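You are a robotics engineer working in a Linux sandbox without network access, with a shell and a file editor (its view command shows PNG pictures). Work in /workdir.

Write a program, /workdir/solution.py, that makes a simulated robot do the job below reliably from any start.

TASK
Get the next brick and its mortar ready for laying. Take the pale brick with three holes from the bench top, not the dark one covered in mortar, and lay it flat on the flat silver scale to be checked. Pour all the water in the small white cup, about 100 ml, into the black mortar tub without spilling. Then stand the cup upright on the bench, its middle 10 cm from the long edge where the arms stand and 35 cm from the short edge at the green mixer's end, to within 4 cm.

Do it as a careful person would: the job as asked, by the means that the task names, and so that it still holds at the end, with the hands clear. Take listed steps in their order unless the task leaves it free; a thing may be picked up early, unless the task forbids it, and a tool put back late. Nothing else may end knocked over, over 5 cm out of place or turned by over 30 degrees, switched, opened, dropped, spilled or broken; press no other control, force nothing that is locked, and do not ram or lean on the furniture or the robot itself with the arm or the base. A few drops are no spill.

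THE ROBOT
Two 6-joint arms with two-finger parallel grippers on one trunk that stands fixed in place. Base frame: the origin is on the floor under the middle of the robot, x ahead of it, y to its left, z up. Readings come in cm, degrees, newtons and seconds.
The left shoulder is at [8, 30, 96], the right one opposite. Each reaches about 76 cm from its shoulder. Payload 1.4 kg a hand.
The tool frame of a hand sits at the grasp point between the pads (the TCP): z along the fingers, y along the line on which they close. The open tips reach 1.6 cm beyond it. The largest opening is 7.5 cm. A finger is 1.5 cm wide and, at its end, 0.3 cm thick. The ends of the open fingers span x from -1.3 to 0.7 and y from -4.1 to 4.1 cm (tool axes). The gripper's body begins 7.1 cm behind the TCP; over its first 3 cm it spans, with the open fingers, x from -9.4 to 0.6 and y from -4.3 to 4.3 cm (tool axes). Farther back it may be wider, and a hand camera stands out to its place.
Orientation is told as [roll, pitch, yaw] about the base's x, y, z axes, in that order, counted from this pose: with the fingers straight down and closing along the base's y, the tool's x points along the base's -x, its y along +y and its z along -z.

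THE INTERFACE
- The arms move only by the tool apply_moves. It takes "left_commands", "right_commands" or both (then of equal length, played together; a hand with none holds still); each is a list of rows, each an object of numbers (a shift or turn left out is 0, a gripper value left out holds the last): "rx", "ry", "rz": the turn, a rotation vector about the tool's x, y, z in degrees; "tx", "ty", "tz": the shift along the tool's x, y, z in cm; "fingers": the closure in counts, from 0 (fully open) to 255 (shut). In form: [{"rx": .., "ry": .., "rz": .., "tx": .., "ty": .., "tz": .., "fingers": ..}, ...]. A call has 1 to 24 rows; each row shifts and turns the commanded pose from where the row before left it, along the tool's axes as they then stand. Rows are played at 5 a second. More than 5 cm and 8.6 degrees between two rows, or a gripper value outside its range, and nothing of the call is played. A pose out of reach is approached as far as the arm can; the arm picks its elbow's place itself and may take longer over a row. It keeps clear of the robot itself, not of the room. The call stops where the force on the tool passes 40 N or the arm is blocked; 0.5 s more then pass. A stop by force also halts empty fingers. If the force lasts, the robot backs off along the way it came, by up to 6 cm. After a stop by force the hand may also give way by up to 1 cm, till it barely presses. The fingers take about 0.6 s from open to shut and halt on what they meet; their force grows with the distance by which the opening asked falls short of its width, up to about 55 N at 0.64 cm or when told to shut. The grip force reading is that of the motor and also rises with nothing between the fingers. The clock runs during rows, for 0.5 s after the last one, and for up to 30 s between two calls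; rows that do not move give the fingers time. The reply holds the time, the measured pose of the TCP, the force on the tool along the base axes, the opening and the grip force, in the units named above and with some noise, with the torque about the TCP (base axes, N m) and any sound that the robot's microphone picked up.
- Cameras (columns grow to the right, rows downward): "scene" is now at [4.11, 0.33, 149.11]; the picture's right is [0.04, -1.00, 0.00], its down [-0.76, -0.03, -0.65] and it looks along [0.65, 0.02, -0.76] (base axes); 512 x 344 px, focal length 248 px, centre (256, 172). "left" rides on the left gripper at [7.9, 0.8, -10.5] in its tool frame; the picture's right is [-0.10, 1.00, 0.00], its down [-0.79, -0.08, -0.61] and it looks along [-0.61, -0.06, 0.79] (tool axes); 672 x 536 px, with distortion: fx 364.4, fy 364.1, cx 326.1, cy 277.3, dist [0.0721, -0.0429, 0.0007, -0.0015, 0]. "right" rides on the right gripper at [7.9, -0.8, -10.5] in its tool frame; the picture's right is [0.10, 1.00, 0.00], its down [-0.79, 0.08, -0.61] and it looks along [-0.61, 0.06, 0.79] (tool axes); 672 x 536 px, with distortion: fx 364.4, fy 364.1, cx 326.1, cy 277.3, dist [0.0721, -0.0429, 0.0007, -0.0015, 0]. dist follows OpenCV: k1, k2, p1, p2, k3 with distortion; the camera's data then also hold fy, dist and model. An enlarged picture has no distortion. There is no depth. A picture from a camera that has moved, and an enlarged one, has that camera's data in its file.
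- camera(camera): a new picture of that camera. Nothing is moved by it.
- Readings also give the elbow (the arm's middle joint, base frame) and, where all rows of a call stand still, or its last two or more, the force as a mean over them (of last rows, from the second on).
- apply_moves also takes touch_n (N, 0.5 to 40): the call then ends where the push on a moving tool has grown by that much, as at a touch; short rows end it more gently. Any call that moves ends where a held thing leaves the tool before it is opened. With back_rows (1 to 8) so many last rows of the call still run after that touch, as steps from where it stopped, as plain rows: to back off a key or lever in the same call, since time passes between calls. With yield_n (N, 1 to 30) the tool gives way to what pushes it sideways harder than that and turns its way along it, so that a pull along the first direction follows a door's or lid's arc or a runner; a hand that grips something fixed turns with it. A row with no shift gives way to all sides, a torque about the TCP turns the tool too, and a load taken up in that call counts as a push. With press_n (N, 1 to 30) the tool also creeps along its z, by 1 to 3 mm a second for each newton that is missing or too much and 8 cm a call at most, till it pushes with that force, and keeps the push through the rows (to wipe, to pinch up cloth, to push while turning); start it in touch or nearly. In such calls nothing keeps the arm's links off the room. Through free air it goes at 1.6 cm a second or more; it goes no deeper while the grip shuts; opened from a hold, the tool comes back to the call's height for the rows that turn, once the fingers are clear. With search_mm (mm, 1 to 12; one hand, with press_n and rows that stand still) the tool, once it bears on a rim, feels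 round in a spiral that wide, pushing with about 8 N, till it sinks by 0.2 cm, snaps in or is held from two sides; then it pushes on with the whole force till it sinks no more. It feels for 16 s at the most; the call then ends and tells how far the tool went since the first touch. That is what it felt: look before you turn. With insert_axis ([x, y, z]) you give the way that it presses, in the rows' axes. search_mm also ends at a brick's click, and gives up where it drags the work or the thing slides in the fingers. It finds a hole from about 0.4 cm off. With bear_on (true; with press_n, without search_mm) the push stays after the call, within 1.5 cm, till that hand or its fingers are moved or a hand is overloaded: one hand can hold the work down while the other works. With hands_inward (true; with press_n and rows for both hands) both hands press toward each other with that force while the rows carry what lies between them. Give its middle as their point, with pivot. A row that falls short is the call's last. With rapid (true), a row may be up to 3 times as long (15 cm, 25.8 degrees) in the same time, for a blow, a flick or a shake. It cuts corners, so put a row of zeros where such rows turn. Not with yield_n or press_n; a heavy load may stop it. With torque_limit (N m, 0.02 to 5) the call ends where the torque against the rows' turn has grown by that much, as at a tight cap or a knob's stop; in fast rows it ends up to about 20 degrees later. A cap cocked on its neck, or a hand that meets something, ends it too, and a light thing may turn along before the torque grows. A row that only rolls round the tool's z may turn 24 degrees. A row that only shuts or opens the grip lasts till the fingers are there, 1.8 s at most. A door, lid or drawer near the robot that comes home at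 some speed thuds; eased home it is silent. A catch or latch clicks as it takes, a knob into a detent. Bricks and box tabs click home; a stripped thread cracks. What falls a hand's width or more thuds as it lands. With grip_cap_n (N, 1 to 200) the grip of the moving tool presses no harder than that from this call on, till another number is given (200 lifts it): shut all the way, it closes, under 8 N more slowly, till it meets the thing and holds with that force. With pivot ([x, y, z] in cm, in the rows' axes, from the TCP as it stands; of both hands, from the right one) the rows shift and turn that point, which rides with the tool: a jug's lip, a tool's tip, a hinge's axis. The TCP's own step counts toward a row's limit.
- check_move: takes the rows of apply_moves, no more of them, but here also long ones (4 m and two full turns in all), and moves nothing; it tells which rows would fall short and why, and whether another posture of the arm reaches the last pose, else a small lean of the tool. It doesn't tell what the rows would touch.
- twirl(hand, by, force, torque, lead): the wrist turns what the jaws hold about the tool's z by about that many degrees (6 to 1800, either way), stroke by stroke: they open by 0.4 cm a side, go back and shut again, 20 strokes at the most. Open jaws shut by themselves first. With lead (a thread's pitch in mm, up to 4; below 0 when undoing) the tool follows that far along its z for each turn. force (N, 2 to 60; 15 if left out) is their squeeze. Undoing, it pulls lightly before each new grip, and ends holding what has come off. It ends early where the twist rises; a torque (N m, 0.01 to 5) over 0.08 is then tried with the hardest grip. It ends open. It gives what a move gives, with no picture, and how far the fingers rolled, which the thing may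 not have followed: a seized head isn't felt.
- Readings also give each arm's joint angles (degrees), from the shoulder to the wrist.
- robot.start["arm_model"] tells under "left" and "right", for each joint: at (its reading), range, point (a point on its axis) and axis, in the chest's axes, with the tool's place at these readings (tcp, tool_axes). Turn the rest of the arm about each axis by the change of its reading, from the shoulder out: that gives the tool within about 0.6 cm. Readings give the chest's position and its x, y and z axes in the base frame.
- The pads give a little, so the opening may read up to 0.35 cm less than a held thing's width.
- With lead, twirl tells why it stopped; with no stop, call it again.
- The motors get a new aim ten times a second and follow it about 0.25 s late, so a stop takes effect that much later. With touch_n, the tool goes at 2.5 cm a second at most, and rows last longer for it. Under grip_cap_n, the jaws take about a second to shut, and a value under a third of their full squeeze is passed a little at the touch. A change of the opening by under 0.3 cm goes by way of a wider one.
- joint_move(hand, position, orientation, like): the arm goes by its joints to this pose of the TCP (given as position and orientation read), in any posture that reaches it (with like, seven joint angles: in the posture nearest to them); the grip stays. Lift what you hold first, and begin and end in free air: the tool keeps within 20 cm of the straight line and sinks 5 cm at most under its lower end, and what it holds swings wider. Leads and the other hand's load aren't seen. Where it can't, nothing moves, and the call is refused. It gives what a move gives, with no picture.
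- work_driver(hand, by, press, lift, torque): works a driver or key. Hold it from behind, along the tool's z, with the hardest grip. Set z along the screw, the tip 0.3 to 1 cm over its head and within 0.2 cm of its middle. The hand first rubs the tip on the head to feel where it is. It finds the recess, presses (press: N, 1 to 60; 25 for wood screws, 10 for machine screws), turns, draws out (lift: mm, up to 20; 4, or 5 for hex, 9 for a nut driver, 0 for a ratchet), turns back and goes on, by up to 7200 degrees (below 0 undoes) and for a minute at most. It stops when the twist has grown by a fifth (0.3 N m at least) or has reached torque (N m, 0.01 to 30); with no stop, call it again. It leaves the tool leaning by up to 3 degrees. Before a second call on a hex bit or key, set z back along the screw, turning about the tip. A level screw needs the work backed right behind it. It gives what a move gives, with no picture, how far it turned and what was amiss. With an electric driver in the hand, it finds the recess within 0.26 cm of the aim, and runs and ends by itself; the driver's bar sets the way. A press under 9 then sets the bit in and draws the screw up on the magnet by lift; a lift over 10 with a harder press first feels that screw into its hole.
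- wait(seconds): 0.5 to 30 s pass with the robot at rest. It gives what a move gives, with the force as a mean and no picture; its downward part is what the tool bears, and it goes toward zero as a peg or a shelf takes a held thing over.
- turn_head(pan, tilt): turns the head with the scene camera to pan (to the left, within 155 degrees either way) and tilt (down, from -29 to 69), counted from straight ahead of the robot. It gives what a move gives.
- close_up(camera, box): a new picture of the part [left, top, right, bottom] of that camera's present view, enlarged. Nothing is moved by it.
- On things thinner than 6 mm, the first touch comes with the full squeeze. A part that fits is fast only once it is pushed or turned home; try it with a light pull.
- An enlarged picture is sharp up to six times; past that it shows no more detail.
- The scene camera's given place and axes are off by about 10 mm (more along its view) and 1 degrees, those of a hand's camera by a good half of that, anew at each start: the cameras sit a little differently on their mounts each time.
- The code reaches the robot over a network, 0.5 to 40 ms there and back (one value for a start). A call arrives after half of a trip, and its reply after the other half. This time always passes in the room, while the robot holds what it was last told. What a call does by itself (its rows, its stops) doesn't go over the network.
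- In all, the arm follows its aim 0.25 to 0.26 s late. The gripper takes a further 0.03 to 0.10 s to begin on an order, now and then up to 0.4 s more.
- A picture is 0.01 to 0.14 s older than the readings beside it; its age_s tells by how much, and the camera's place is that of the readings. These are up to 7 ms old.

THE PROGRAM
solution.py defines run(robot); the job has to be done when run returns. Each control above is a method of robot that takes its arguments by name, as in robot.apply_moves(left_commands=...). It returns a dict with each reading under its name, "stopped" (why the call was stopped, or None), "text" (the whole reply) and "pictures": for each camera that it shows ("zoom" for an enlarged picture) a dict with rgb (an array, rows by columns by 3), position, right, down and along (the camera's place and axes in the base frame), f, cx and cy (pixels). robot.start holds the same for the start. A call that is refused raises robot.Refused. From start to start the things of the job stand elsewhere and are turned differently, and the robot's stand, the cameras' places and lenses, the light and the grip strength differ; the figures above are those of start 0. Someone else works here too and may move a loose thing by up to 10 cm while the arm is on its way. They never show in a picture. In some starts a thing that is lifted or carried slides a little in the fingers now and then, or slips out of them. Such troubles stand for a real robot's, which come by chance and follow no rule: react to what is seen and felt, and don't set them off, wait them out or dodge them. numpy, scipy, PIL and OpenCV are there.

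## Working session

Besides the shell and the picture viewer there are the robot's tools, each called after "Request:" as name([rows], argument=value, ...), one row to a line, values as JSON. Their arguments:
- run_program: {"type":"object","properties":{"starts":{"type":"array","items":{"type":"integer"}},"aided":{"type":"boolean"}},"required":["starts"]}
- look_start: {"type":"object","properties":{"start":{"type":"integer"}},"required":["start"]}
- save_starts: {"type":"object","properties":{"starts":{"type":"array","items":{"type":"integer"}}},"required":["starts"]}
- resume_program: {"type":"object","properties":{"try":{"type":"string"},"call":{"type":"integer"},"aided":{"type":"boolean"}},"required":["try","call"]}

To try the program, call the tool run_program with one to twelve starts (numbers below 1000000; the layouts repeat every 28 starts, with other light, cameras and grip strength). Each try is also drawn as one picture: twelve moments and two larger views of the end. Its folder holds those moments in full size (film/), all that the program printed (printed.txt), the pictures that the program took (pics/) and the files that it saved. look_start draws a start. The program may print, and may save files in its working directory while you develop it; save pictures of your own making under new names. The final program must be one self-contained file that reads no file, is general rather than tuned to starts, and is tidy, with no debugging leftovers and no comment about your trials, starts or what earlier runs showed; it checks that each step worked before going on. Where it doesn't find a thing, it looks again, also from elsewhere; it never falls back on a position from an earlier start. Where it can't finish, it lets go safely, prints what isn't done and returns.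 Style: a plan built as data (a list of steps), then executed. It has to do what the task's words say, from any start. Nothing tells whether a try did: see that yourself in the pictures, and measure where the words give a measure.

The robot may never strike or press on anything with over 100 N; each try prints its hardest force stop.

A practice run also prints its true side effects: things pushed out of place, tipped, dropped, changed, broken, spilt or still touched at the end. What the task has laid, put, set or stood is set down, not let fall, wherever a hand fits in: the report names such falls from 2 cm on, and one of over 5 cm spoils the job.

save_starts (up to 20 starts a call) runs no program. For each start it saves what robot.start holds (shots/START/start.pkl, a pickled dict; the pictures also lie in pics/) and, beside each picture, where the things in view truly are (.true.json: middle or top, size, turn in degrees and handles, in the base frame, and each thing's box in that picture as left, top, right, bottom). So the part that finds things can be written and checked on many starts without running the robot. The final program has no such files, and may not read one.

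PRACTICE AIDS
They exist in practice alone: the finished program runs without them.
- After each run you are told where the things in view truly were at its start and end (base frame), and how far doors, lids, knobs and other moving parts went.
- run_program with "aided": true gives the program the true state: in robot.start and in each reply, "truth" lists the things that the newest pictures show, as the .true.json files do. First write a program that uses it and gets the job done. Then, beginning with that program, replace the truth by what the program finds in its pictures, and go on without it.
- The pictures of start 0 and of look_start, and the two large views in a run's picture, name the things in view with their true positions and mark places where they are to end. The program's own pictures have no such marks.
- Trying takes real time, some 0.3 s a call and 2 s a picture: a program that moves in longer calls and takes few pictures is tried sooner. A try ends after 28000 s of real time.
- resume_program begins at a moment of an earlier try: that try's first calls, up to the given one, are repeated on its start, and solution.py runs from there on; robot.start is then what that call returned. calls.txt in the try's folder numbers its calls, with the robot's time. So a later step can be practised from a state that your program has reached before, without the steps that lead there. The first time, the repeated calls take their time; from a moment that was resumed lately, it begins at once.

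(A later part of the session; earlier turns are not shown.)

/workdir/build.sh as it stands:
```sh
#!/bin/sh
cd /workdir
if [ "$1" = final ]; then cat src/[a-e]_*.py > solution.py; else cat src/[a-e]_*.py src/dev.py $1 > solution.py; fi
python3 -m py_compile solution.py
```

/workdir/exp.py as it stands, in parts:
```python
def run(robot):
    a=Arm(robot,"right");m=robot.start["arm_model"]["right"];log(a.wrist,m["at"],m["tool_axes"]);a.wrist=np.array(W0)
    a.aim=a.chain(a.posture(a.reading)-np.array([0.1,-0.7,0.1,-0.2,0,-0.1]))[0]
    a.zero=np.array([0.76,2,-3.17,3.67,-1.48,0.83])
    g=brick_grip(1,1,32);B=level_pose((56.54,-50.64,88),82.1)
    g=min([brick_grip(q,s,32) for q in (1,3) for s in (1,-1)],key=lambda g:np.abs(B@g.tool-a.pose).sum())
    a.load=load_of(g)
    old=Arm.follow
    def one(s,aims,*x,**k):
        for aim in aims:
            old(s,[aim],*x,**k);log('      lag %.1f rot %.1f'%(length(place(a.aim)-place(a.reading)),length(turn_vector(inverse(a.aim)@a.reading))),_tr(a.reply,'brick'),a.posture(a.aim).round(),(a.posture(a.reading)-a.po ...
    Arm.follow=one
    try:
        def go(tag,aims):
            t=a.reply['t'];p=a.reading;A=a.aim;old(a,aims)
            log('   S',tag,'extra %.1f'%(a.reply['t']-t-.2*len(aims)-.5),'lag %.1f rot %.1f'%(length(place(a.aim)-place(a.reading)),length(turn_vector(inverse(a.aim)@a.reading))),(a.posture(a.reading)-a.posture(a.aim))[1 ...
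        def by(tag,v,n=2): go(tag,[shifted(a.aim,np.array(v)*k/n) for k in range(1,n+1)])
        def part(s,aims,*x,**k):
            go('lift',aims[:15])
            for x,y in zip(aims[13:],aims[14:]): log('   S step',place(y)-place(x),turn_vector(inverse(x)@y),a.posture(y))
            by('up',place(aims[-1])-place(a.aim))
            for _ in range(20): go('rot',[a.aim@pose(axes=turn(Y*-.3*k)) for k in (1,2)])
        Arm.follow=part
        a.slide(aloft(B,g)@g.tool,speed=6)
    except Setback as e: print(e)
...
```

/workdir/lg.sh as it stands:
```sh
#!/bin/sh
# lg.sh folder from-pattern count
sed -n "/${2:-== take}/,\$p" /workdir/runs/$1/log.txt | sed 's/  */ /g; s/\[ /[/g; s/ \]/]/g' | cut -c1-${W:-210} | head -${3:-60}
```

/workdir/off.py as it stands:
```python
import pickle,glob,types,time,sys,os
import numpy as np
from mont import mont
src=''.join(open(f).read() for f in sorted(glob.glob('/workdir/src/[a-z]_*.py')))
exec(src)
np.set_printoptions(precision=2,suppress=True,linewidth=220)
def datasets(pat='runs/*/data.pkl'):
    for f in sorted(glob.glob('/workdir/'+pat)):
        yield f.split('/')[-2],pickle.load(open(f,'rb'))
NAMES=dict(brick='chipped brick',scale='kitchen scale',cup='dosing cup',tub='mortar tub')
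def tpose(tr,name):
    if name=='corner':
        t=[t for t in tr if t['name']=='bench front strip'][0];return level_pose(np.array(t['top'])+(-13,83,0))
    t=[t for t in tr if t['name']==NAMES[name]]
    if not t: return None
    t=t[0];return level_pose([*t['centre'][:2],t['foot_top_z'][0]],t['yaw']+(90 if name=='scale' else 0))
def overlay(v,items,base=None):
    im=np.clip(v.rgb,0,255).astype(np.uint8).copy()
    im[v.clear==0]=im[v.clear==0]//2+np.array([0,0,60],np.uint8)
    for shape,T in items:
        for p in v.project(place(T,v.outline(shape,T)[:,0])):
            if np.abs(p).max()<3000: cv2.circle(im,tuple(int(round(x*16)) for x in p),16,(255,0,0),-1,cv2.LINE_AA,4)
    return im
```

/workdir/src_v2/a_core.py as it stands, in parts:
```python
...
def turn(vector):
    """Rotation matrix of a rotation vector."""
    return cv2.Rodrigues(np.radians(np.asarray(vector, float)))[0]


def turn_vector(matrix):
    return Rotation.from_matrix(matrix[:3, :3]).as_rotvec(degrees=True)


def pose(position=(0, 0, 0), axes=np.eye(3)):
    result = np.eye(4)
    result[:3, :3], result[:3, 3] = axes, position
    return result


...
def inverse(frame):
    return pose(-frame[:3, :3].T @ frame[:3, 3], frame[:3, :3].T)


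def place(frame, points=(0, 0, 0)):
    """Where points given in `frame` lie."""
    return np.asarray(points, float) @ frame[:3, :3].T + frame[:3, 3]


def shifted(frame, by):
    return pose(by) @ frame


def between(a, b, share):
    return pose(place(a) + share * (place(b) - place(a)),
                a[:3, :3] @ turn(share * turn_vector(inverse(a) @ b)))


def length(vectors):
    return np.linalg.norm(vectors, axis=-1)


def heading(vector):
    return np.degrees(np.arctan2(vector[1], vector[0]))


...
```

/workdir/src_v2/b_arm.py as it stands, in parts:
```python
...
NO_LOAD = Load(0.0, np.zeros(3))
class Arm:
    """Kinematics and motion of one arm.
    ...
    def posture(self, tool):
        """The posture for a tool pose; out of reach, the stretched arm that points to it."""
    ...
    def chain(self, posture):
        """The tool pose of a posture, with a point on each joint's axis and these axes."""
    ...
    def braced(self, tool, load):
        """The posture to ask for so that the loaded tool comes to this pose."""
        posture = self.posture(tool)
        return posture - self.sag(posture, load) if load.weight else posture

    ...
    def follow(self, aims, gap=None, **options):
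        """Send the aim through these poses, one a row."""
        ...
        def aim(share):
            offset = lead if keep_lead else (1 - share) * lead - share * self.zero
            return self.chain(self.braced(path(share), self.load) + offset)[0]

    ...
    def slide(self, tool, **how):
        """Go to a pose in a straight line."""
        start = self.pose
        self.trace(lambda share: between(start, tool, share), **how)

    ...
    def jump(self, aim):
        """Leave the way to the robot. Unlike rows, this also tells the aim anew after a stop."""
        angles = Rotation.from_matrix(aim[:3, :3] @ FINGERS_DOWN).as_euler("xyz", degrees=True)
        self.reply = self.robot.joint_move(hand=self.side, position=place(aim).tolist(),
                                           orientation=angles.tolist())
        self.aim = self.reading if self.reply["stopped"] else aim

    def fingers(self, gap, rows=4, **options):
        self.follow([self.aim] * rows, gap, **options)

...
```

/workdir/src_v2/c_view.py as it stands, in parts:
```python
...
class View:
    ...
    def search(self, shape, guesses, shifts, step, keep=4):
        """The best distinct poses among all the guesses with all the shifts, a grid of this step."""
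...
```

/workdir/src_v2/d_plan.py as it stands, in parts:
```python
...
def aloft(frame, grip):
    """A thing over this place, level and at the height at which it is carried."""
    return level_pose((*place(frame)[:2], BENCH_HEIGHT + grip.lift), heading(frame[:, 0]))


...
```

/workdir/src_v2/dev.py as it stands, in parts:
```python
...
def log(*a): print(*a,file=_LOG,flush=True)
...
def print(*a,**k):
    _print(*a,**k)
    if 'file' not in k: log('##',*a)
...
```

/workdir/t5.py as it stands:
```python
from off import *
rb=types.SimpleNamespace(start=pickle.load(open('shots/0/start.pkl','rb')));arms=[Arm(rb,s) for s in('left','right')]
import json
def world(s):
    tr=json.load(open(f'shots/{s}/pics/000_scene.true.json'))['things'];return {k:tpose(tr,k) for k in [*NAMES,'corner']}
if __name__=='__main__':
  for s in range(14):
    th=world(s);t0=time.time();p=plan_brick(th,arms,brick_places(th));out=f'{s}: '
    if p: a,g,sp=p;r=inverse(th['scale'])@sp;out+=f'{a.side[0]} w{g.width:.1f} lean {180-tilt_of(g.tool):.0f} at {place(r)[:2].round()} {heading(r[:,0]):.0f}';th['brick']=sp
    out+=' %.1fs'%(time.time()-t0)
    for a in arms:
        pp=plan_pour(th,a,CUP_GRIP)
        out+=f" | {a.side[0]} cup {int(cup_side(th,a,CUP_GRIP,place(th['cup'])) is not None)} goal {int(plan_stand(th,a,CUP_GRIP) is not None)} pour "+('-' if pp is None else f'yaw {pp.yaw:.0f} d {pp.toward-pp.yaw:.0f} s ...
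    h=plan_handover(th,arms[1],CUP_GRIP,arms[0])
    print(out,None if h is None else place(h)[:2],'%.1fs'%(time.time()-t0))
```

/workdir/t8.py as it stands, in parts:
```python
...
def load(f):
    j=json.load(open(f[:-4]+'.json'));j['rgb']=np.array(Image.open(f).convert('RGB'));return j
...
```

Request:
resume_program(try="013_start63", call=38, aided=true)

```text
start 63: the program ran to its end; ended at 60 s after 4 calls; force stops 0; side effects: feed brick is still touched; feed brick doesn't lie flat; picture: runs/022_start63/film.png
truly, at the start (base frame, cm): chipped brick middle [56.5, -50.3, 90.8], turned 82.0 degrees; kitchen scale middle [56.0, -20.1, 88.9], turned -90.0 degrees; dosing cup middle [41.2, 1.3, 92.3], turned 94.0 degrees; mortar tub middle [56.2, 1.2, 92.8], turned -99.0 degrees; bench front strip top [50.5, -28.0, 88.0], turned -90.0 degrees; gauging trowel middle [48.0, -80.5, 90.8], turned -90.0 degrees; top tool chest drawer middle [55.2, 11.5, 64.6], slid to 0.0 (shut 0.0, open 37.5)
truly, at the end (base frame, cm): chipped brick middle [54.6, -49.4, 91.4], turned 82.0 degrees; kitchen scale middle [56.0, -20.1, 88.9], turned -90.0 degrees; dosing cup middle [41.2, 1.3, 92.3], turned 94.0 degrees; mortar tub middle [56.2, 1.2, 92.8], turned -99.0 degrees; bench front strip top [50.5, -28.0, 88.0], turned -90.0 degrees; belt start button middle [70.4, -60.6, 94.3], slid to -0.0 (shut 0.0, open 0.4); belt stop button middle [70.4, -67.2, 94.3], slid to -0.0 (shut 0.0, open 0.4); belt direction switch middle [76.7, -60.6, 94.4], turned to -35.0 degrees (shut -35.0, open 35.0); gauging trowel middle [48.0, -80.5, 90.8], turned -90.0 degrees; belt speed switch middle [76.7, -67.2, 94.4], turned to -35.0 degrees (shut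 -35.0, open 35.0); emergency stop middle [84.6, -60.6, 96.1], slid to 0.0 (shut 0.0, open 0.7); feed power switch middle [84.6, -67.2, 94.4], turned to 90.0 degrees (shut 0.0, open 90.0); sponge middle [84.0, -78.5, 89.6]; wire brush middle [66.5, -86.0, 90.0], turned -90.0 degrees
truly, parts that move: top tool chest drawer slides from 0 (shut) to 375 (open) mm: 0 at the start, 0 to 0 on the way, 0 at the end; belt start button slides from 0 (shut) to 4 (open) mm: -0 at the start, -0 to -0 on the way, -0 at the end; belt direction switch turns from -35 (shut) to 35 (open) degrees: -35 at the start, -35 to -35 on the way, -35 at the end; belt stop button slides from 0 (shut) to 4 (open) mm: -0 at the start, -0 to -0 on the way, -0 at the end; belt speed switch turns from -35 (shut) to 35 (open) degrees: -35 at the start, -35 to -35 on the way, -35 at the end; emergency stop slides from 0 (shut) to 7 (open) mm: 0 at the start, 0 to 0 on the way, 0 at the end; feed power switch turns from 0 (shut) to 90 (open) degrees: 90 at the start, 90 to 90 on the way, 90 at the end
the right arm stopped: stopped in row 2 (right hand): the arm was blocked; the commanded pose is now the measured one
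```

```bash
cd /workdir && W=150 ./lg.sh 022_start63 "S lift" 160 | grep -v " mv "
```

```text
 S lift extra 0.1 lag 10.8 rot 18.5 [5.8 4.6 7.9 1.3] cmd [3.2 -1.6 14.8] got [0.2 0. 4.]
 S step [0.08 -0.05 0.86] [0.27 -0.97 -0.21] [-21.5 36.52 32.8 58.98 7.19 11.33]
 S step [0.05 -0.03 0.57] [0.18 -0.64 -0.14] [-21.49 36.48 31.95 59.21 7.13 11.38]
 S step [0.02 -0.01 0.29] [0.09 -0.32 -0.07] [-21.48 36.45 31.52 59.32 7.1 11.4]
 S up extra -0.0 lag 9.7 rot 17.2 [4.9 4.5 7.6 1.4] cmd [0.1 -0. 0.9] got [0.3 -0.2 1.8]
!! the right arm stopped: stopped in row 2 (right hand): the arm was blocked; the commanded pose is now the measured one
## the right arm stopped: stopped in row 2 (right hand): the arm was blocked; the commanded pose is now the measured one
```

```bash
cd /workdir && python3 - <<'E'
s=open('exp.py').read()
i=s.index("    old=Arm.follow");j=s.index('W0=')
s=s[:i]+'''    A0=a.aim;load=a.load
    def go(aims,**k):
        p=a.reading;A=a.aim;a.follow(aims,**k)
        return '%.1f/%.1f(%.1f)'%(length(place(a.aim)-place(a.reading)),length(turn_vector(inverse(a.aim)@a.reading)),-turn_vector(inverse(p)@a.reading)[1])
    def rot(d,n=2,v=(0,0,0),z=0): return [shifted(a.aim@pose(axes=turn(Y*-d*min(k,n)/n)),np.array(v)*min(k,n)/n) for k in range(1,n+z+1)]
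    V=dict(zeros=lambda i:go(rot(.6,z=4)),rev=lambda i:go(rot(-.6)),side=lambda i:go(rot(.6,5,np.array((1,3,0))*(-1)**i)),slow=lambda i:go(rot(3,20)),up=lambda i:go(rot(0,2,(0,0,.3))),yl=lambda i:go(rot(.6),yield_n=30),base=lambda i:go(rot(.6)))
    for name,f in V.items():
        out=[]
        try:
            a.load=load;T=a.chain(a.braced(aloft(B,g)@g.tool,load)-a.zero)[0]
            out.append(go([between(A0,T,k/10) for k in range(1,11)]))
            for i in range(6): out.append(f(i))
            go([between(a.aim,A0,k/10) for k in range(1,11)])
        except Setback as e: out.append(str(e)[23:65])
        log('   S',name,*out)
        a.load=NO_LOAD;a.fingers(3.2);a.jump(A0);a.fingers(0,7)
'''+s[j:]
open('exp.py','w').write(s)
E
./build.sh exp.py
```

```text
(no output)
```

Request:
resume_program(try="013_start63", call=38, aided=true)

```text
start 63: the program crashed; ended at 77 s after 16 calls; force stops 0; side effects: feed brick is still touched; picture: runs/023_start63/film.png
truly, at the start (base frame, cm): chipped brick middle [56.5, -50.3, 90.8], turned 82.0 degrees; kitchen scale middle [56.0, -20.1, 88.9], turned -90.0 degrees; dosing cup middle [41.2, 1.3, 92.3], turned 94.0 degrees; mortar tub middle [56.2, 1.2, 92.8], turned -99.0 degrees; bench front strip top [50.5, -28.0, 88.0], turned -90.0 degrees; gauging trowel middle [48.0, -80.5, 90.8], turned -90.0 degrees; top tool chest drawer middle [55.2, 11.5, 64.6], slid to 0.0 (shut 0.0, open 37.5)
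truly, at the end (base frame, cm): chipped brick middle [54.8, -49.6, 90.8], turned 82.0 degrees; kitchen scale middle [56.0, -20.1, 88.9], turned -90.0 degrees; dosing cup middle [41.2, 1.3, 92.3], turned 94.0 degrees; mortar tub middle [56.2, 1.2, 92.8], turned -99.0 degrees; bench front strip top [50.5, -28.0, 88.0], turned -90.0 degrees; belt start button middle [70.4, -60.6, 94.3], slid to -0.0 (shut 0.0, open 0.4); belt direction switch middle [76.7, -60.6, 94.4], turned to -35.0 degrees (shut -35.0, open 35.0); belt stop button middle [70.4, -67.2, 94.3], slid to -0.0 (shut 0.0, open 0.4); belt speed switch middle [76.7, -67.2, 94.4], turned to -35.0 degrees (shut -35.0, open 35.0); emergency stop middle [84.6, -60.6, 96.1], slid to 0.0 (shut 0.0, open 0.7); feed power switch middle [84.6, -67.2, 94.4], turned to 90.0 degrees (shut 0.0, open 90.0); sponge middle [84.0, -78.5, 89.6]; wire brush middle [66.5, -86.0, 90.0], turned -90.0 degrees
truly, parts that move: top tool chest drawer slides from 0 (shut) to 375 (open) mm: 0 at the start, 0 to 0 on the way, 0 at the end; belt start button slides from 0 (shut) to 4 (open) mm: -0 at the start, -0 to -0 on the way, -0 at the end; belt direction switch turns from -35 (shut) to 35 (open) degrees: -35 at the start, -35 to -35 on the way, -35 at the end; belt stop button slides from 0 (shut) to 4 (open) mm: -0 at the start, -0 to -0 on the way, -0 at the end; belt speed switch turns from -35 (shut) to 35 (open) degrees: -35 at the start, -35 to -35 on the way, -35 at the end; emergency stop slides from 0 (shut) to 7 (open) mm: 0 at the start, 0 to 0 on the way, 0 at the end; feed power switch turns from 0 (shut) to 90 (open) degrees: 90 at the start, 90 to 90 on the way, 90 at the end
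Traceback (most recent call last):
  File "solution.py", line 1373, in run
    a.load=NO_LOAD;a.fingers(3.2);a.jump(A0);a.fingers(0,7)
                   ~~~~~~~~~^^^^^
  File "solution.py", line 260, in fingers
    self.follow([self.aim] * rows, gap, **options)
    ~~~~~~~~~~~^^^^^^^^^^^^^^^^^^^^^^^^^^^^^^^^^^^
  File "solution.py", line 1323, in new
    try: r=old(self,*a,**k)
           ~~~^^^^^^^^^^^^^
  File "solution.py", line 216, in follow
    raise Setback(f"the {self.side} arm stopped: {reason}")
<run_path>.Setback: the right arm stopped: row 1 (row 1: the arm can't take that pose from this posture; short by 0.0 cm and 4.0 degrees)
```

```bash
cd /workdir && grep "   S" runs/023_start63/log.txt
```

```text
   S zeros 9.9/17.6(1.0) stopped in row 6 (right hand): the arm was
   S rev 0.1/0.4(15.2) 0.5/0.9(-0.1) 0.4/0.7(-0.8) 0.4/0.8(-0.5) 0.5/0.9(-0.5) 0.3/0.6(-0.9) 0.5/1.0(-0.2)
```

```bash
cd /workdir && cat > t13.py <<'E'
from t5 import *
import re
a=arms[1];ALL=[]
for d in sys.argv[1:]:
    L=open(d+'/log.txt').read().split('\n');prev=None;first=True;tool=None
    for l,n in zip(L,L[1:]):
        if '== take' in l: prev=None;first=True;lean=float(re.search(r'lean (\S+)',l)[1])
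        if ' dq ' in l and 'TRUE brick' in n:
            dq=np.array(re.search(r'dq \[(.*?)\]',l)[1].split(),float);p=np.array(re.search(r' p \[(.*?)\]',l)[1].split(),float)
            m=re.search(r'est \[(.*?)\] yaw (\S+) up \[(.*?)\]',n);u=np.array(m[3].split(),float);h=heading(p-a.root)
            ur=turn(Z*-h)@np.append(u,0)
            cur=np.array([float(m[2]),ur[0],ur[1],dq[1:4].sum(),*p])
            if prev is not None and cur[3]>12:
                e=cur-prev;ALL.append([first,cur[3],length(e[:3]),-e[1],e[3]-e[1],length(e[4:])]);first=False
            prev=cur
A=np.array(ALL);print('lift? rotlag |got| got_pitch cmd_pitch moved');print(A[A[:,0]==1].round(1));B=A[A[:,0]==0];print(len(B));print(B[np.argsort(B[:,2])][:22].round(1))
E
python3 t13.py runs/01[23]_*
```

```text
lift? rotlag |got| got_pitch cmd_pitch moved
[[ 1.  18.6  0.2  0.1 19.5  5. ]
 [ 1.  13.6  1.  -1.  13.3  4.1]
 [ 1.  16.5  0.4 -0.2 16.9  4.3]
 [ 1.  19.1  0.8 -0.5 19.3  4.1]
 [ 1.  16.5  0.7 -0.7 16.3  4.2]
 [ 1.  16.6  0.6 -0.3 17.   4.2]
 [ 1.  19.2  1.  -0.9 19.   3.8]
 [ 1.  12.3  0.7 -0.7 12.2  4. ]
 [ 1.  19.9  0.9 -0.9 19.4  3.8]
 [ 1.  18.   0.5  0.3 18.6  5.2]
 [ 1.  18.3  0.5 -0.3 18.8  4.5]
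 [ 1.  19.2  0.8 -0.6 19.2  4. ]
 [ 1.  14.6  0.5 -0.5 14.9  3.8]
 [ 1.  16.7  0.9 -0.9 16.1  3.9]
 [ 1.  17.1  0.6 -0.4 17.   3.9]]
166
[[ 0.  17.   0.   0.  -0.1  0.4]
 [ 0.  16.8  0.  -0.  -0.   0.5]
 [ 0.  17.   0.   0.   0.2  0.2]
 [ 0.  15.8  0.1  0.1  0.1  0.5]
 [ 0.  16.8  0.1 -0.1 -0.1  0.6]
 [ 0.  18.3  0.1  0.1 -0.   0.6]
 [ 0.  17.1  0.1  0.   0.1  0. ]
 [ 0.  15.7  0.1 -0.  -0.2  0. ]
 [ 0.  13.9  0.1  0.   0.1  0.7]
 [ 0.  18.3  0.1 -0.  -0.1  0.5]
 [ 0.  13.1  0.1  0.  -0.1  0.5]
 [ 0.  18.6  0.1 -0.  -0.   0.2]
 [ 0.  18.   0.1 -0.1  0.2  0.2]
 [ 0.  15.8  0.1  0.1 -0.1  0.6]
 [ 0.  18.7  0.1  0.1  0.1  0.5]
 [ 0.  13.5  0.1  0.  -0.2  0. ]
 [ 0.  14.7  0.1  0.   0.   0.6]
 [ 0.  17.6  0.1  0.  -0.1  0.7]
 [ 0.  18.3  0.1  0.1  0.1  0.4]
 [ 0.  19.3  0.1 -0.   0.1  0.2]
 [ 0.  19.   0.2  0.1  0.3  1.3]
 [ 0.  17.3  0.2 -0.1 -0.2  0.1]]
```

```bash
cd /workdir && cat >> t13.py <<'E'
print('--');C=B[(B[:,4]>0.35)&(B[:,1]>16.5)];print(C[np.argsort(C[:,4])].round(1))
E
python3 t13.py runs/01[23]_* | sed -n '/^--/,$p'
```

```text
--
[[ 0.  18.3  0.4 -0.3  0.4  2.2]
 [ 0.  18.8  1.   0.8  0.4  0.9]
 [ 0.  17.9  0.7  0.2  0.4  6.7]
 [ 0.  19.7  4.5  0.   0.4  6.5]
 [ 0.  17.   0.8  0.5  0.4  0.7]
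 [ 0.  19.8  4.   0.1  0.5  6.1]
 [ 0.  18.4  0.4  0.4  0.6  0.7]
 [ 0.  18.6  0.4  0.4  0.6  1.8]
 [ 0.  17.9  4.3  0.7  0.6  5.9]
 [ 0.  19.   1.   0.9  0.7  1.2]
 [ 0.  19.6  0.6  0.   0.7  0.1]
 [ 0.  16.7  0.8  0.8  0.8  1. ]
 [ 0.  17.   0.7  0.6  0.8  0.6]
 [ 0.  20.   0.5  0.4  0.8  0.7]
 [ 0.  18.9  0.3  0.3  0.9  0.5]
 [ 0.  16.8  0.2  0.2  1.1  0.1]
 [ 0.  16.6  1.8  1.1  1.4  6.7]
 [ 0.  17.4  9.1  0.7  1.4  5.4]
 [ 0.  18.2  0.5  0.5  1.4  0.2]
 [ 0.  18.8  1.   1.   1.5  1.1]
 [ 0.  16.7  7.3  0.3  2.2  5.4]]
```

```bash
cd /workdir && python3 - <<'E'
s=open('t13.py').read()
s=s.replace("        if ' dq ' in l and 'TRUE","        if l.startswith('  zero'): zs=np.array(re.search(r'\\[(.*?)\\]',l)[1].split(),float)[1:4].sum()\n        if ' dq ' in l and 'TRUE").replace("length(e[4:])])","length(e[4:]),zs,zs+cur[3],int(d.split('start')[1])])")
open('t13.py','w').write(s)
E
python3 t13.py runs/01[23]_* | sed -n '1,16p;/^--/,$p'
```

```text
lift? rotlag |got| got_pitch cmd_pitch moved
[[ 1.  18.6  0.2  0.1 19.5  5.   2.2 20.8  0. ]
 [ 1.  13.6  1.  -1.  13.3  4.1  0.3 13.9 10. ]
 [ 1.  16.5  0.4 -0.2 16.9  4.3  0.6 17.1  2. ]
 [ 1.  19.1  0.8 -0.5 19.3  4.1  1.8 20.9 56. ]
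 [ 1.  16.5  0.7 -0.7 16.3  4.2  2.  18.5 57. ]
 [ 1.  16.6  0.6 -0.3 17.   4.2  5.2 21.8 59. ]
 [ 1.  19.2  1.  -0.9 19.   3.8  0.9 20.1 60. ]
 [ 1.  12.3  0.7 -0.7 12.2  4.  -2.8  9.5 61. ]
 [ 1.  19.9  0.9 -0.9 19.4  3.8  0.1 20.  62. ]
 [ 1.  18.   0.5  0.3 18.6  5.2  2.  20.  63. ]
 [ 1.  18.3  0.5 -0.3 18.8  4.5  2.2 20.5 64. ]
 [ 1.  19.2  0.8 -0.6 19.2  4.  -1.6 17.6 65. ]
 [ 1.  14.6  0.5 -0.5 14.9  3.8  0.8 15.4 67. ]
 [ 1.  16.7  0.9 -0.9 16.1  3.9  1.5 18.2 68. ]
 [ 1.  17.1  0.6 -0.4 17.   3.9 -2.2 14.9 69. ]]
--
[[ 0.  18.3  0.4 -0.3  0.4  2.2  2.2 20.5  0. ]
 [ 0.  18.8  1.   0.8  0.4  0.9 -1.6 17.2 65. ]
 [ 0.  17.9  0.7  0.2  0.4  6.7  0.1 18.  62. ]
 [ 0.  19.7  4.5  0.   0.4  6.5  0.9 20.6 60. ]
 [ 0.  17.   0.8  0.5  0.4  0.7 -2.2 14.8 69. ]
 [ 0.  19.8  4.   0.1  0.5  6.1  1.8 21.6 56. ]
 [ 0.  18.4  0.4  0.4  0.6  0.7  0.3 18.7 10. ]
 [ 0.  18.6  0.4  0.4  0.6  1.8  0.1 18.7 62. ]
 [ 0.  17.9  4.3  0.7  0.6  5.9  1.8 19.7 56. ]
 [ 0.  19.   1.   0.9  0.7  1.2  0.9 19.9 60. ]
 [ 0.  19.6  0.6  0.   0.7  0.1  2.2 21.8  0. ]
 [ 0.  16.7  0.8  0.8  0.8  1.   1.5 18.2 68. ]
 [ 0.  17.   0.7  0.6  0.8  0.6  0.6 17.6  2. ]
 [ 0.  20.   0.5  0.4  0.8  0.7  2.2 22.2  0. ]
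 [ 0.  18.9  0.3  0.3  0.9  0.5  2.2 21.1  0. ]
 [ 0.  16.8  0.2  0.2  1.1  0.1  0.6 17.4  2. ]
 [ 0.  16.6  1.8  1.1  1.4  6.7  1.5 18.1 68. ]
 [ 0.  17.4  9.1  0.7  1.4  5.4  0.8 18.2 67. ]
 [ 0.  18.2  0.5  0.5  1.4  0.2  0.3 18.5 10. ]
 [ 0.  18.8  1.   1.   1.5  1.1  2.  20.8 63. ]
 [ 0.  16.7  7.3  0.3  2.2  5.4  0.8 17.5 67. ]]
```

```bash
cd /workdir && python3 - <<'E'
s=open('exp.py').read()
i=s.index("    A0=a.aim");j=s.index('W0=')
s=s[:i]+'''    load=a.load;rng=np.random.default_rng(1);rec=[]
    def go(aims,tag):
        p=a.reading;A=a.aim;st=0
        try: a.follow(aims)
        except Setback as e: st=1 if 'blocked' in str(e) else 2
        rec.append((tag,st,a.posture(A),a.posture(aims[-1]),a.posture(p),a.posture(a.reading)))
        if st:
            a.load=NO_LOAD;a.jump(a.reading)
        return st
    P0=a.reading
    for inward in (0,5,0,10,5,0,10,5):
        T=a.chain(a.braced(shifted(P0,(-inward*.93,inward*.36,3 if inward==0 else 2)),load))[0]
        for k in range(2):
            if go([between(a.aim,T,k/12) for k in range(1,13)],f'lift{inward}'): continue
            for i in range(10):
                d=rng.uniform(-1.2,1.2) if i%3 else 0;base=pose(place(a.aim),(T@pose(axes=turn(Y*d)))[:3,:3]) if d else pose(place(T)+Z*rng.uniform(-.6,.6),a.aim[:3,:3])
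                if go([between(a.aim,base,k/2) for k in (1,2)],('rot' if d else 'tr')+str(inward)): break
    pickle.dump(rec,open('rec.pkl','wb'))
'''+s[j:]
open('exp.py','w').write(s)
E
./build.sh exp.py
```

```text
(no output)
```

Request:
resume_program(try="013_start63", call=38, aided=true)

```text
start 63: the program ran to its end; ended at 198 s after 118 calls; force stops 0; side effects: feed brick is still touched; picture: runs/024_start63/film.png
truly, at the start (base frame, cm): chipped brick middle [56.5, -50.3, 90.8], turned 82.0 degrees; kitchen scale middle [56.0, -20.1, 88.9], turned -90.0 degrees; dosing cup middle [41.2, 1.3, 92.3], turned 94.0 degrees; mortar tub middle [56.2, 1.2, 92.8], turned -99.0 degrees; bench front strip top [50.5, -28.0, 88.0], turned -90.0 degrees; gauging trowel middle [48.0, -80.5, 90.8], turned -90.0 degrees; top tool chest drawer middle [55.2, 11.5, 64.6], slid to 0.0 (shut 0.0, open 37.5)
truly, at the end (base frame, cm): chipped brick middle [52.3, -48.5, 92.1], turned 83.0 degrees; kitchen scale middle [56.0, -20.1, 88.9], turned -90.0 degrees; dosing cup middle [41.2, 1.3, 92.3], turned 94.0 degrees; mortar tub middle [56.2, 1.2, 92.8], turned -99.0 degrees; bench front strip top [50.5, -28.0, 88.0], turned -90.0 degrees; belt start button middle [70.4, -60.6, 94.3], slid to -0.0 (shut 0.0, open 0.4); belt stop button middle [70.4, -67.2, 94.3], slid to -0.0 (shut 0.0, open 0.4); belt direction switch middle [76.7, -60.6, 94.4], turned to -35.0 degrees (shut -35.0, open 35.0); gauging trowel middle [48.0, -80.5, 90.8], turned -90.0 degrees; belt speed switch middle [76.7, -67.2, 94.4], turned to -35.0 degrees (shut -35.0, open 35.0); emergency stop middle [84.6, -60.6, 96.1], slid to 0.0 (shut 0.0, open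 0.7); feed power switch middle [84.6, -67.2, 94.4], turned to 90.0 degrees (shut 0.0, open 90.0)
truly, parts that move: top tool chest drawer slides from 0 (shut) to 375 (open) mm: 0 at the start, 0 to 0 on the way, 0 at the end; belt start button slides from 0 (shut) to 4 (open) mm: -0 at the start, -0 to -0 on the way, -0 at the end; belt direction switch turns from -35 (shut) to 35 (open) degrees: -35 at the start, -35 to -35 on the way, -35 at the end; belt stop button slides from 0 (shut) to 4 (open) mm: -0 at the start, -0 to -0 on the way, -0 at the end; belt speed switch turns from -35 (shut) to 35 (open) degrees: -35 at the start, -35 to -35 on the way, -35 at the end; emergency stop slides from 0 (shut) to 7 (open) mm: 0 at the start, 0 to 0 on the way, 0 at the end; feed power switch turns from 0 (shut) to 90 (open) degrees: 90 at the start, 90 to 90 on the way, 90 at the end
```

```bash
cd /workdir && cat > t14.py <<'E'
import pickle,numpy as np
from collections import Counter
np.set_printoptions(precision=1,suppress=True,linewidth=200)
R=pickle.load(open('runs/024_start63/rec.pkl','rb'))
print(sorted(Counter((r[0],r[1]) for r in R).items()))
for tag,st,A,B,p,q in R:
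    if st: print(tag,st,'aim',B[1:4],'cmd',(B-A)[1:4],'lag0',(p-A)[1:4],'lag if stuck',(p-B)[1:4])
E
python3 t14.py
```

```text
[(('lift0', 0), 4), (('lift0', 1), 2), (('lift10', 0), 4), (('lift5', 0), 5), (('lift5', 1), 1), (('rot0', 0), 3), (('rot0', 1), 1), (('rot10', 0), 24), (('rot5', 0), 18), (('rot5', 1), 1), (('tr0', 0), 2), (('tr0', 1), 3), (('tr10', 0), 16), (('tr5', 0), 12), (('tr5', 1), 2)]
tr0 1 aim [33.4 40.  51.3] cmd [ 0.5 -2.   1.5] lag0 [ 7.6  2.9 10.1] lag if stuck [7.1 4.9 8.6]
lift0 1 aim [33.9 39.8 51.8] cmd [ -7.9  -5.9 -10.9] lag0 [-0.1  0.4 -0.2] lag if stuck [ 7.8  6.3 10.7]
lift5 1 aim [21.3 62.9 42. ] cmd [-20.6  17.2 -21.1] lag0 [-0.2  0.5 -0.3] lag if stuck [ 20.4 -16.8  20.8]
tr5 1 aim [21.2 63.5 41.4] cmd [-0.1  0.6 -0.5] lag0 [6.9 4.4 8.8] lag if stuck [6.9 3.8 9.3]
rot0 1 aim [33.5 40.7 51. ] cmd [-1.3  2.7 -2.5] lag0 [5.  5.  8.5] lag if stuck [ 6.2  2.3 11. ]
tr0 1 aim [34.  39.5 52. ] cmd [ 0.1 -0.2  0.2] lag0 [6.8 4.9 8.1] lag if stuck [6.7 5.1 8. ]
tr5 1 aim [20.6 64.1 40.5] cmd [-0.1  1.1 -1. ] lag0 [5.3 3.5 9.9] lag if stuck [ 5.4  2.4 10.9]
tr0 1 aim [33.6 40.9 51. ] cmd [-0.3  1.1 -0.8] lag0 [4.7 5.4 8.4] lag if stuck [5.  4.3 9.2]
lift0 1 aim [33.9 39.8 51.8] cmd [ -7.1  -6.9 -12.2] lag0 [ 0.2 -0.1  0.2] lag if stuck [ 7.3  6.8 12.4]
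rot5 1 aim [21.1 64.  40.9] cmd [-0.9  2.  -2.3] lag0 [4.7 3.5 9.4] lag if stuck [ 5.6  1.5 11.7]
```

```bash
cd /workdir && python3 - <<'E'
s=open('exp.py').read()
i=s.index("    load=a.load");j=s.index('W0=')
s=s[:i]+'''    def sample(tag,n):
        out=[]
        for _ in range(n):
            r=robot.camera(camera='scene');a.reply={**a.reply,**r}
            out.append('%s:%.2f'%(str(r.get('t'))[-3:],length(place(a.aim)-place(a.reading))))
            time.sleep(0.06)
        log('   S',tag,*out)
    a.slide(shifted(a.pose,(-7,3,4)),speed=6);sample('lift',24)
    a.follow([shifted(a.aim,Z*1)]);sample('step',36)
'''+s[j:]
open('exp.py','w').write(s)
E
./build.sh exp.py
```

```text
(no output)
```

Request:
resume_program(try="013_start63", call=38, aided=true)

```text
start 63: the program ran to its end; ended at 62 s after 62 calls; force stops 0; side effects: feed brick is still touched; picture: runs/025_start63/film.png
truly, at the start (base frame, cm): chipped brick middle [56.5, -50.3, 90.8], turned 82.0 degrees; kitchen scale middle [56.0, -20.1, 88.9], turned -90.0 degrees; dosing cup middle [41.2, 1.3, 92.3], turned 94.0 degrees; mortar tub middle [56.2, 1.2, 92.8], turned -99.0 degrees; bench front strip top [50.5, -28.0, 88.0], turned -90.0 degrees; gauging trowel middle [48.0, -80.5, 90.8], turned -90.0 degrees; top tool chest drawer middle [55.2, 11.5, 64.6], slid to 0.0 (shut 0.0, open 37.5)
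truly, at the end (base frame, cm): chipped brick middle [49.3, -47.5, 93.8], turned 82.0 degrees; kitchen scale middle [56.0, -20.1, 88.9], turned -90.0 degrees; dosing cup middle [41.2, 1.3, 92.3], turned 94.0 degrees; mortar tub middle [56.2, 1.2, 92.8], turned -99.0 degrees; bench front strip top [50.5, -28.0, 88.0], turned -90.0 degrees; belt start button middle [70.4, -60.6, 94.3], slid to -0.0 (shut 0.0, open 0.4); gauging trowel middle [48.0, -80.5, 90.8], turned -90.0 degrees; belt stop button middle [70.4, -67.2, 94.3], slid to -0.0 (shut 0.0, open 0.4); belt direction switch middle [76.7, -60.6, 94.4], turned to -35.0 degrees (shut -35.0, open 35.0); belt speed switch middle [76.7, -67.2, 94.4], turned to -35.0 degrees (shut -35.0, open 35.0); emergency stop middle [84.6, -60.6, 96.1], slid to 0.0 (shut 0.0, open 0.7); feed power switch middle [84.6, -67.2, 94.4], turned to 90.0 degrees (shut 0.0, open 90.0)
truly, parts that move: top tool chest drawer slides from 0 (shut) to 375 (open) mm: 0 at the start, 0 to 0 on the way, 0 at the end; belt start button slides from 0 (shut) to 4 (open) mm: -0 at the start, -0 to -0 on the way, -0 at the end; belt direction switch turns from -35 (shut) to 35 (open) degrees: -35 at the start, -35 to -35 on the way, -35 at the end; belt stop button slides from 0 (shut) to 4 (open) mm: -0 at the start, -0 to -0 on the way, -0 at the end; belt speed switch turns from -35 (shut) to 35 (open) degrees: -35 at the start, -35 to -35 on the way, -35 at the end; emergency stop slides from 0 (shut) to 7 (open) mm: 0 at the start, 0 to 0 on the way, 0 at the end; feed power switch turns from 0 (shut) to 90 (open) degrees: 90 at the start, 90 to 90 on the way, 90 at the end
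```

```bash
cd /workdir && grep "   S" runs/025_start63/log.txt
```

```text
   S lift one:10.19 one:10.19 one:10.19 one:10.19 one:10.19 one:10.19 one:10.19 one:10.19 one:10.19 one:10.19 one:10.19 one:10.19 one:10.19 one:10.19 one:10.19 one:10.19 one:10.19 one:10.19 one:10.19 one:10.19 one:10.19 one:10.19 one:10.19 one:10.19
   S step one:10.99 one:10.99 one:10.99 one:10.99 one:10.99 one:10.99 one:10.99 one:10.99 one:10.99 one:10.99 one:10.99 one:10.99 one:10.99 one:10.99 one:10.99 one:10.99 one:10.99 one:10.99 one:10.99 one:10.99 one:10.99 one:10.99 one:10.99 one:10.99 one:10.99 one:10.99 one:10.99 one:10.99 one:10.99 one:10.99 one:10.99 one:10.99 one:10.99 one:10.99 one:10.99 one:10.99
```

```bash
cd /workdir && python3 - <<'E'
s=open('exp.py').read()
i=s.index("            r=robot.camera");j=s.index('            time.sleep')
s=s[:i]+'''            r=robot.camera(camera='right');out.append('%.2f'%(r['pictures']['right']['position'][2]-100))
'''+s[j:]
s=s.replace("log('   S',tag,*out)","t=a.reply['t'];a.follow([a.aim]);log('   S',tag,'dt %.3f'%((a.reply['t']-t-.7)/n),*out)")
open('exp.py','w').write(s)
E
./build.sh exp.py
```

```text
(no output)
```

Request:
resume_program(try="013_start63", call=38, aided=true)

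```text
start 63: the program ran to its end; ended at 64 s after 64 calls; force stops 0; side effects: feed brick is still touched; picture: runs/026_start63/film.png
truly, at the start (base frame, cm): chipped brick middle [56.5, -50.3, 90.8], turned 82.0 degrees; kitchen scale middle [56.0, -20.1, 88.9], turned -90.0 degrees; dosing cup middle [41.2, 1.3, 92.3], turned 94.0 degrees; mortar tub middle [56.2, 1.2, 92.8], turned -99.0 degrees; bench front strip top [50.5, -28.0, 88.0], turned -90.0 degrees; gauging trowel middle [48.0, -80.5, 90.8], turned -90.0 degrees; top tool chest drawer middle [55.2, 11.5, 64.6], slid to 0.0 (shut 0.0, open 37.5)
truly, at the end (base frame, cm): chipped brick middle [49.3, -47.5, 93.9], turned 82.0 degrees; kitchen scale middle [56.0, -20.1, 88.9], turned -90.0 degrees; dosing cup middle [41.2, 1.3, 92.3], turned 94.0 degrees; mortar tub middle [56.2, 1.2, 92.8], turned -99.0 degrees; bench front strip top [50.5, -28.0, 88.0], turned -90.0 degrees; belt start button middle [70.4, -60.6, 94.3], slid to -0.0 (shut 0.0, open 0.4); gauging trowel middle [48.0, -80.5, 90.8], turned -90.0 degrees; belt stop button middle [70.4, -67.2, 94.3], slid to -0.0 (shut 0.0, open 0.4); belt direction switch middle [76.7, -60.6, 94.4], turned to -35.0 degrees (shut -35.0, open 35.0); belt speed switch middle [76.7, -67.2, 94.4], turned to -35.0 degrees (shut -35.0, open 35.0); emergency stop middle [84.6, -60.6, 96.1], slid to 0.0 (shut 0.0, open 0.7); feed power switch middle [84.6, -67.2, 94.4], turned to 90.0 degrees (shut 0.0, open 90.0)
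truly, parts that move: top tool chest drawer slides from 0 (shut) to 375 (open) mm: 0 at the start, 0 to 0 on the way, 0 at the end; belt start button slides from 0 (shut) to 4 (open) mm: -0 at the start, -0 to -0 on the way, -0 at the end; belt direction switch turns from -35 (shut) to 35 (open) degrees: -35 at the start, -35 to -35 on the way, -35 at the end; belt stop button slides from 0 (shut) to 4 (open) mm: -0 at the start, -0 to -0 on the way, -0 at the end; belt speed switch turns from -35 (shut) to 35 (open) degrees: -35 at the start, -35 to -35 on the way, -35 at the end; emergency stop slides from 0 (shut) to 7 (open) mm: 0 at the start, 0 to 0 on the way, 0 at the end; feed power switch turns from 0 (shut) to 90 (open) degrees: 90 at the start, 90 to 90 on the way, 90 at the end
```

```bash
cd /workdir && grep "   S" runs/026_start63/log.txt
```

```text
   S lift dt 0.075 0.84 0.84 0.84 0.84 0.84 0.84 0.84 0.84 0.84 0.84 0.84 0.84 0.84 0.84 0.84 0.84 0.84 0.84 0.84 0.84 0.84 0.84 0.84 0.84
   S step dt 0.078 1.33 1.32 1.32 1.32 1.32 1.32 1.32 1.32 1.32 1.32 1.32 1.32 1.33 1.33 1.33 1.33 1.33 1.33 1.33 1.33 1.33 1.33 1.34 1.34 1.34 1.34 1.34 1.34 1.34 1.34 1.34 1.34 1.35 1.35 1.35 1.35
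```

```bash
cd /workdir && grep -c SLID runs/013*/log.txt | tr '\n' ' '; echo; W=175 ./lg.sh 013_start57 "== take cup" 140 | grep -v "^ mv\|^ find H" | sed 's/TRUE cup//; s/yaw [-0-9.]* //g' | head -64
```

```text
runs/013_start56/log.txt:1 runs/013_start57/log.txt:0 runs/013_start59/log.txt:5 runs/013_start60/log.txt:1 runs/013_start61/log.txt:3 runs/013_start62/log.txt:0 runs/013_start63/log.txt:1 runs/013_start64/log.txt:1 runs/013_start65/log.txt:1 runs/013_start67/log.txt:1 runs/013_start68/log.txt:2 runs/013_start69/log.txt:2 
== take cup left w6.1 [0. 0. 5.7] lean 60.0 roll 0.0 [36.6 9.24 88.] up [0. 0.]
 find h fingers 0.89 [32.13 15.31 102.03] up [22. -30.9]
 find h cup 0.84 [35.94 9.61 86.57] up [3.2 -0.4]
 zero [-1.34 -2.54 0.3 -1.03 1.45 0.53] [-0.17 -0.27 1.16]
 find h cup 0.79 [37.24 8.98 87.86] up [-0.2 -0.2]
 track [-6.12 -0.25 9.09] lean 59.9 roll -0.0
 find h cup 0.82 [37.15 8.92 87.85] up [-0.2 -0.3]
 track [-5.86 -0.05 8.84] lean 59.9 roll -0.2
 find h cup 0.89 [37.2 8.76 88.09] up [-0.4 -0.4]
 track [-2.96 -0.17 6.51] lean 59.3 roll -0.6
 find h cup 0.88 [37.21 8.82 88.14] up [-0.6 -0.4]
 track [-2.21 0.07 7.23] lean 60.1 roll -0.0
 find h cup 0.88 [37.23 8.93 88.18] up [-0.8 -0.6]
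 track [0.19 -0.06 5.55] lean 59.8 roll -0.7
  [36.7, 9.1, 92.3] tilt 0 z [88.0, 96.5] est [37.5 8.6 88.21] up [-0.7 -0.2]
 find h cup 0.87 [37.4 8.86 88.29] up [-0.6 -0.7]
 held cup [0.22 -0.05 5.62] lean 60.5 roll -0.2 t 117.9 at [37.4 8.86 88.29] 
  [36.7, 9.2, 103.2] tilt 3 z [98.7, 107.7] est [36.95 9.28 99.22] up [1.8 -1.2]
 find h cup 0.85 [36.96 9.27 99.22] up [1.7 -1.1]
 held cup [0.22 -0.05 5.63] lean 60.3 roll -0.2 t 121.9 at [36.96 9.27 99.22] 
  [36.8, 9.0, 104.3] tilt 1 z [99.9, 108.6] est [37.12 8.93 100.3] up [0.6 -0.3]
 find h cup 0.91 [37.14 8.92 100.3] up [0.3 -0.]
 held cup [0.24 -0.04 5.62] lean 60.0 roll -0.3 t 124.0 at [37.14 8.92 100.3] 
== way plan_pour Pour(yaw=np.float64(-9.880585755155419), toward=np.float64(45.11941424484458), aside=array([0., -0., -0.]))
  [42.7, 2.8, 104.8] tilt 1 z [100.5, 109.1] est [43.02 2.76 101.21] up [-0.5 0.5]
 find h cup 0.83 [43.02 2.76 101.2] up [-0.4 0.6]
 held cup [0.24 -0.05 5.63] lean 59.9 roll -0.2 t 127.8 at [43.02 2.76 101.2] 
  [42.8, 2.7, 104.2] tilt 1 z [99.9, 108.6] est [43.11 2.72 100.63] up [-0. 0.]
 find h cup 0.87 [43.1 2.72 100.63] up [0. 0.1]
 held cup [0.25 -0.05 5.63] lean 59.9 roll -0.1 t 129.8 at [43.1 2.72 100.63] 
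  [49.5, -3.8, 103.5] tilt 2 z [99.2, 107.9] est [49.75 -3.77 100.57] up [-0.2 0.8]
 find h cup 0.87 [49.72 -3.77 100.57] up [0.1 0.7]
 held cup [0.24 -0.05 5.63] lean 60.3 roll -0.2 t 132.8 at [49.72 -3.77 100.57] 
  [48.6, -3.8, 103.3] tilt 28 z [97.4, 109.3] est [47.28 -4.98 100.78] up [19.5 17.9]
 find h cup 0.58 [47.29 -4.97 100.79] up [19.1 18.1]
 held cup [0.29 -0.06 5.61] lean 59.8 roll -0.1 t 136.0 at [47.29 -4.97 100.79] 
  [48.9, -3.5, 103.1] tilt 46 z [96.8, 109.4] est [46.71 -5.71 101.38] up [29.2 28.2]
 find h cup 0.79 [46.72 -5.72 101.36] up [29.3 28.1]
 held cup [0.25 -0.05 5.62] lean 59.9 roll -0.3 t 140.8 at [46.72 -5.72 101.36] 
  [49.5, -2.9, 103.5] tilt 66 z [97.5, 109.4] est [46.78 -5.99 103.01] up [36.8 36.8]
 find h cup 0.89 [46.74 -5.97 103.04] up [37.3 36.5]
 held cup [0.23 -0.04 5.62] lean 60.6 roll -0.3 t 145.2 at [46.74 -5.97 103.04] 
  [50.4, -1.9, 104.3] tilt 86 z [99.4, 109.2] est [47.48 -5.56 105.4] up [40.3 40.4]
 find h cup 0.92 [47.51 -5.58 105.37] up [39.9 40.8]
 held cup [0.25 -0.04 5.62] lean 59.9 roll -0.3 t 149.4 at [47.51 -5.58 105.37] 
  [51.8, -0.3, 106.0] tilt 113 z [100.1, 111.9] est [49.3 -3.97 109.1] up [37.6 37.9]
 find h cup 0.87 [49.3 -3.95 109.14] up [37.4 37.7]
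 held cup [0.24 -0.07 5.62] lean 60.3 roll 0.2 t 154.6 at [49.3 -3.95 109.14] 
  [51.9, -0.3, 106.0] tilt 113 z [100.1, 111.9] est [49.31 -3.94 109.15] up [37.4 37.7]
  [49.3, -3.8, 102.6] tilt 1 z [98.3, 106.9] est [49.4 -3.67 99.7] up [1.1 -0.3]
 find h cup 0.80 [49.47 -3.66 99.7] up [0.4 -0.6]
 held cup [0.24 -0.06 5.62] lean 59.7 roll -0.2 t 162.6 at [49.47 -3.66 99.7] 
== way plan_stand [42.47 19.9 88.] up [0. 0.]
== put [42.47 19.9 88.] up [0. 0.]
  [47.3, 1.7, 103.7] tilt 1 z [99.4, 108.0] est [47.65 2.06 100.51] up [-0.4 -0.5]
 find h cup 0.87 [47.65 2.06 100.51] up [-0.4 -0.8]
 held cup [0.24 -0.03 5.62] lean 59.7 roll -0.5 t 165.3 at [47.65 2.06 100.51] 
  [45.6, 7.7, 104.3] tilt 2 z [99.9, 108.7] est [46.04 8.06 100.82] up [-0.3 0.4]
 find h cup 0.85 [46.05 8.06 100.82] up [-0.3 0.5]
 held cup [0.23 -0.04 5.62] lean 59.7 roll -0.4 t 167.9 at [46.05 8.06 100.82] 
  [43.7, 13.9, 104.0] tilt 1 z [99.7, 108.4] est [44.14 14.14 100.26] up [-0. -0.1]
 find h cup 0.83 [44.15 14.14 100.26] up [-0.1 0.]
 held cup [0.23 -0.05 5.62] lean 59.6 roll -0.2 t 170.4 at [44.15 14.14 100.26] 
  [42.1, 19.5, 104.6] tilt 1 z [100.3, 109.0] est [42.6 19.65 100.65] up [-0.6 0.2]
```

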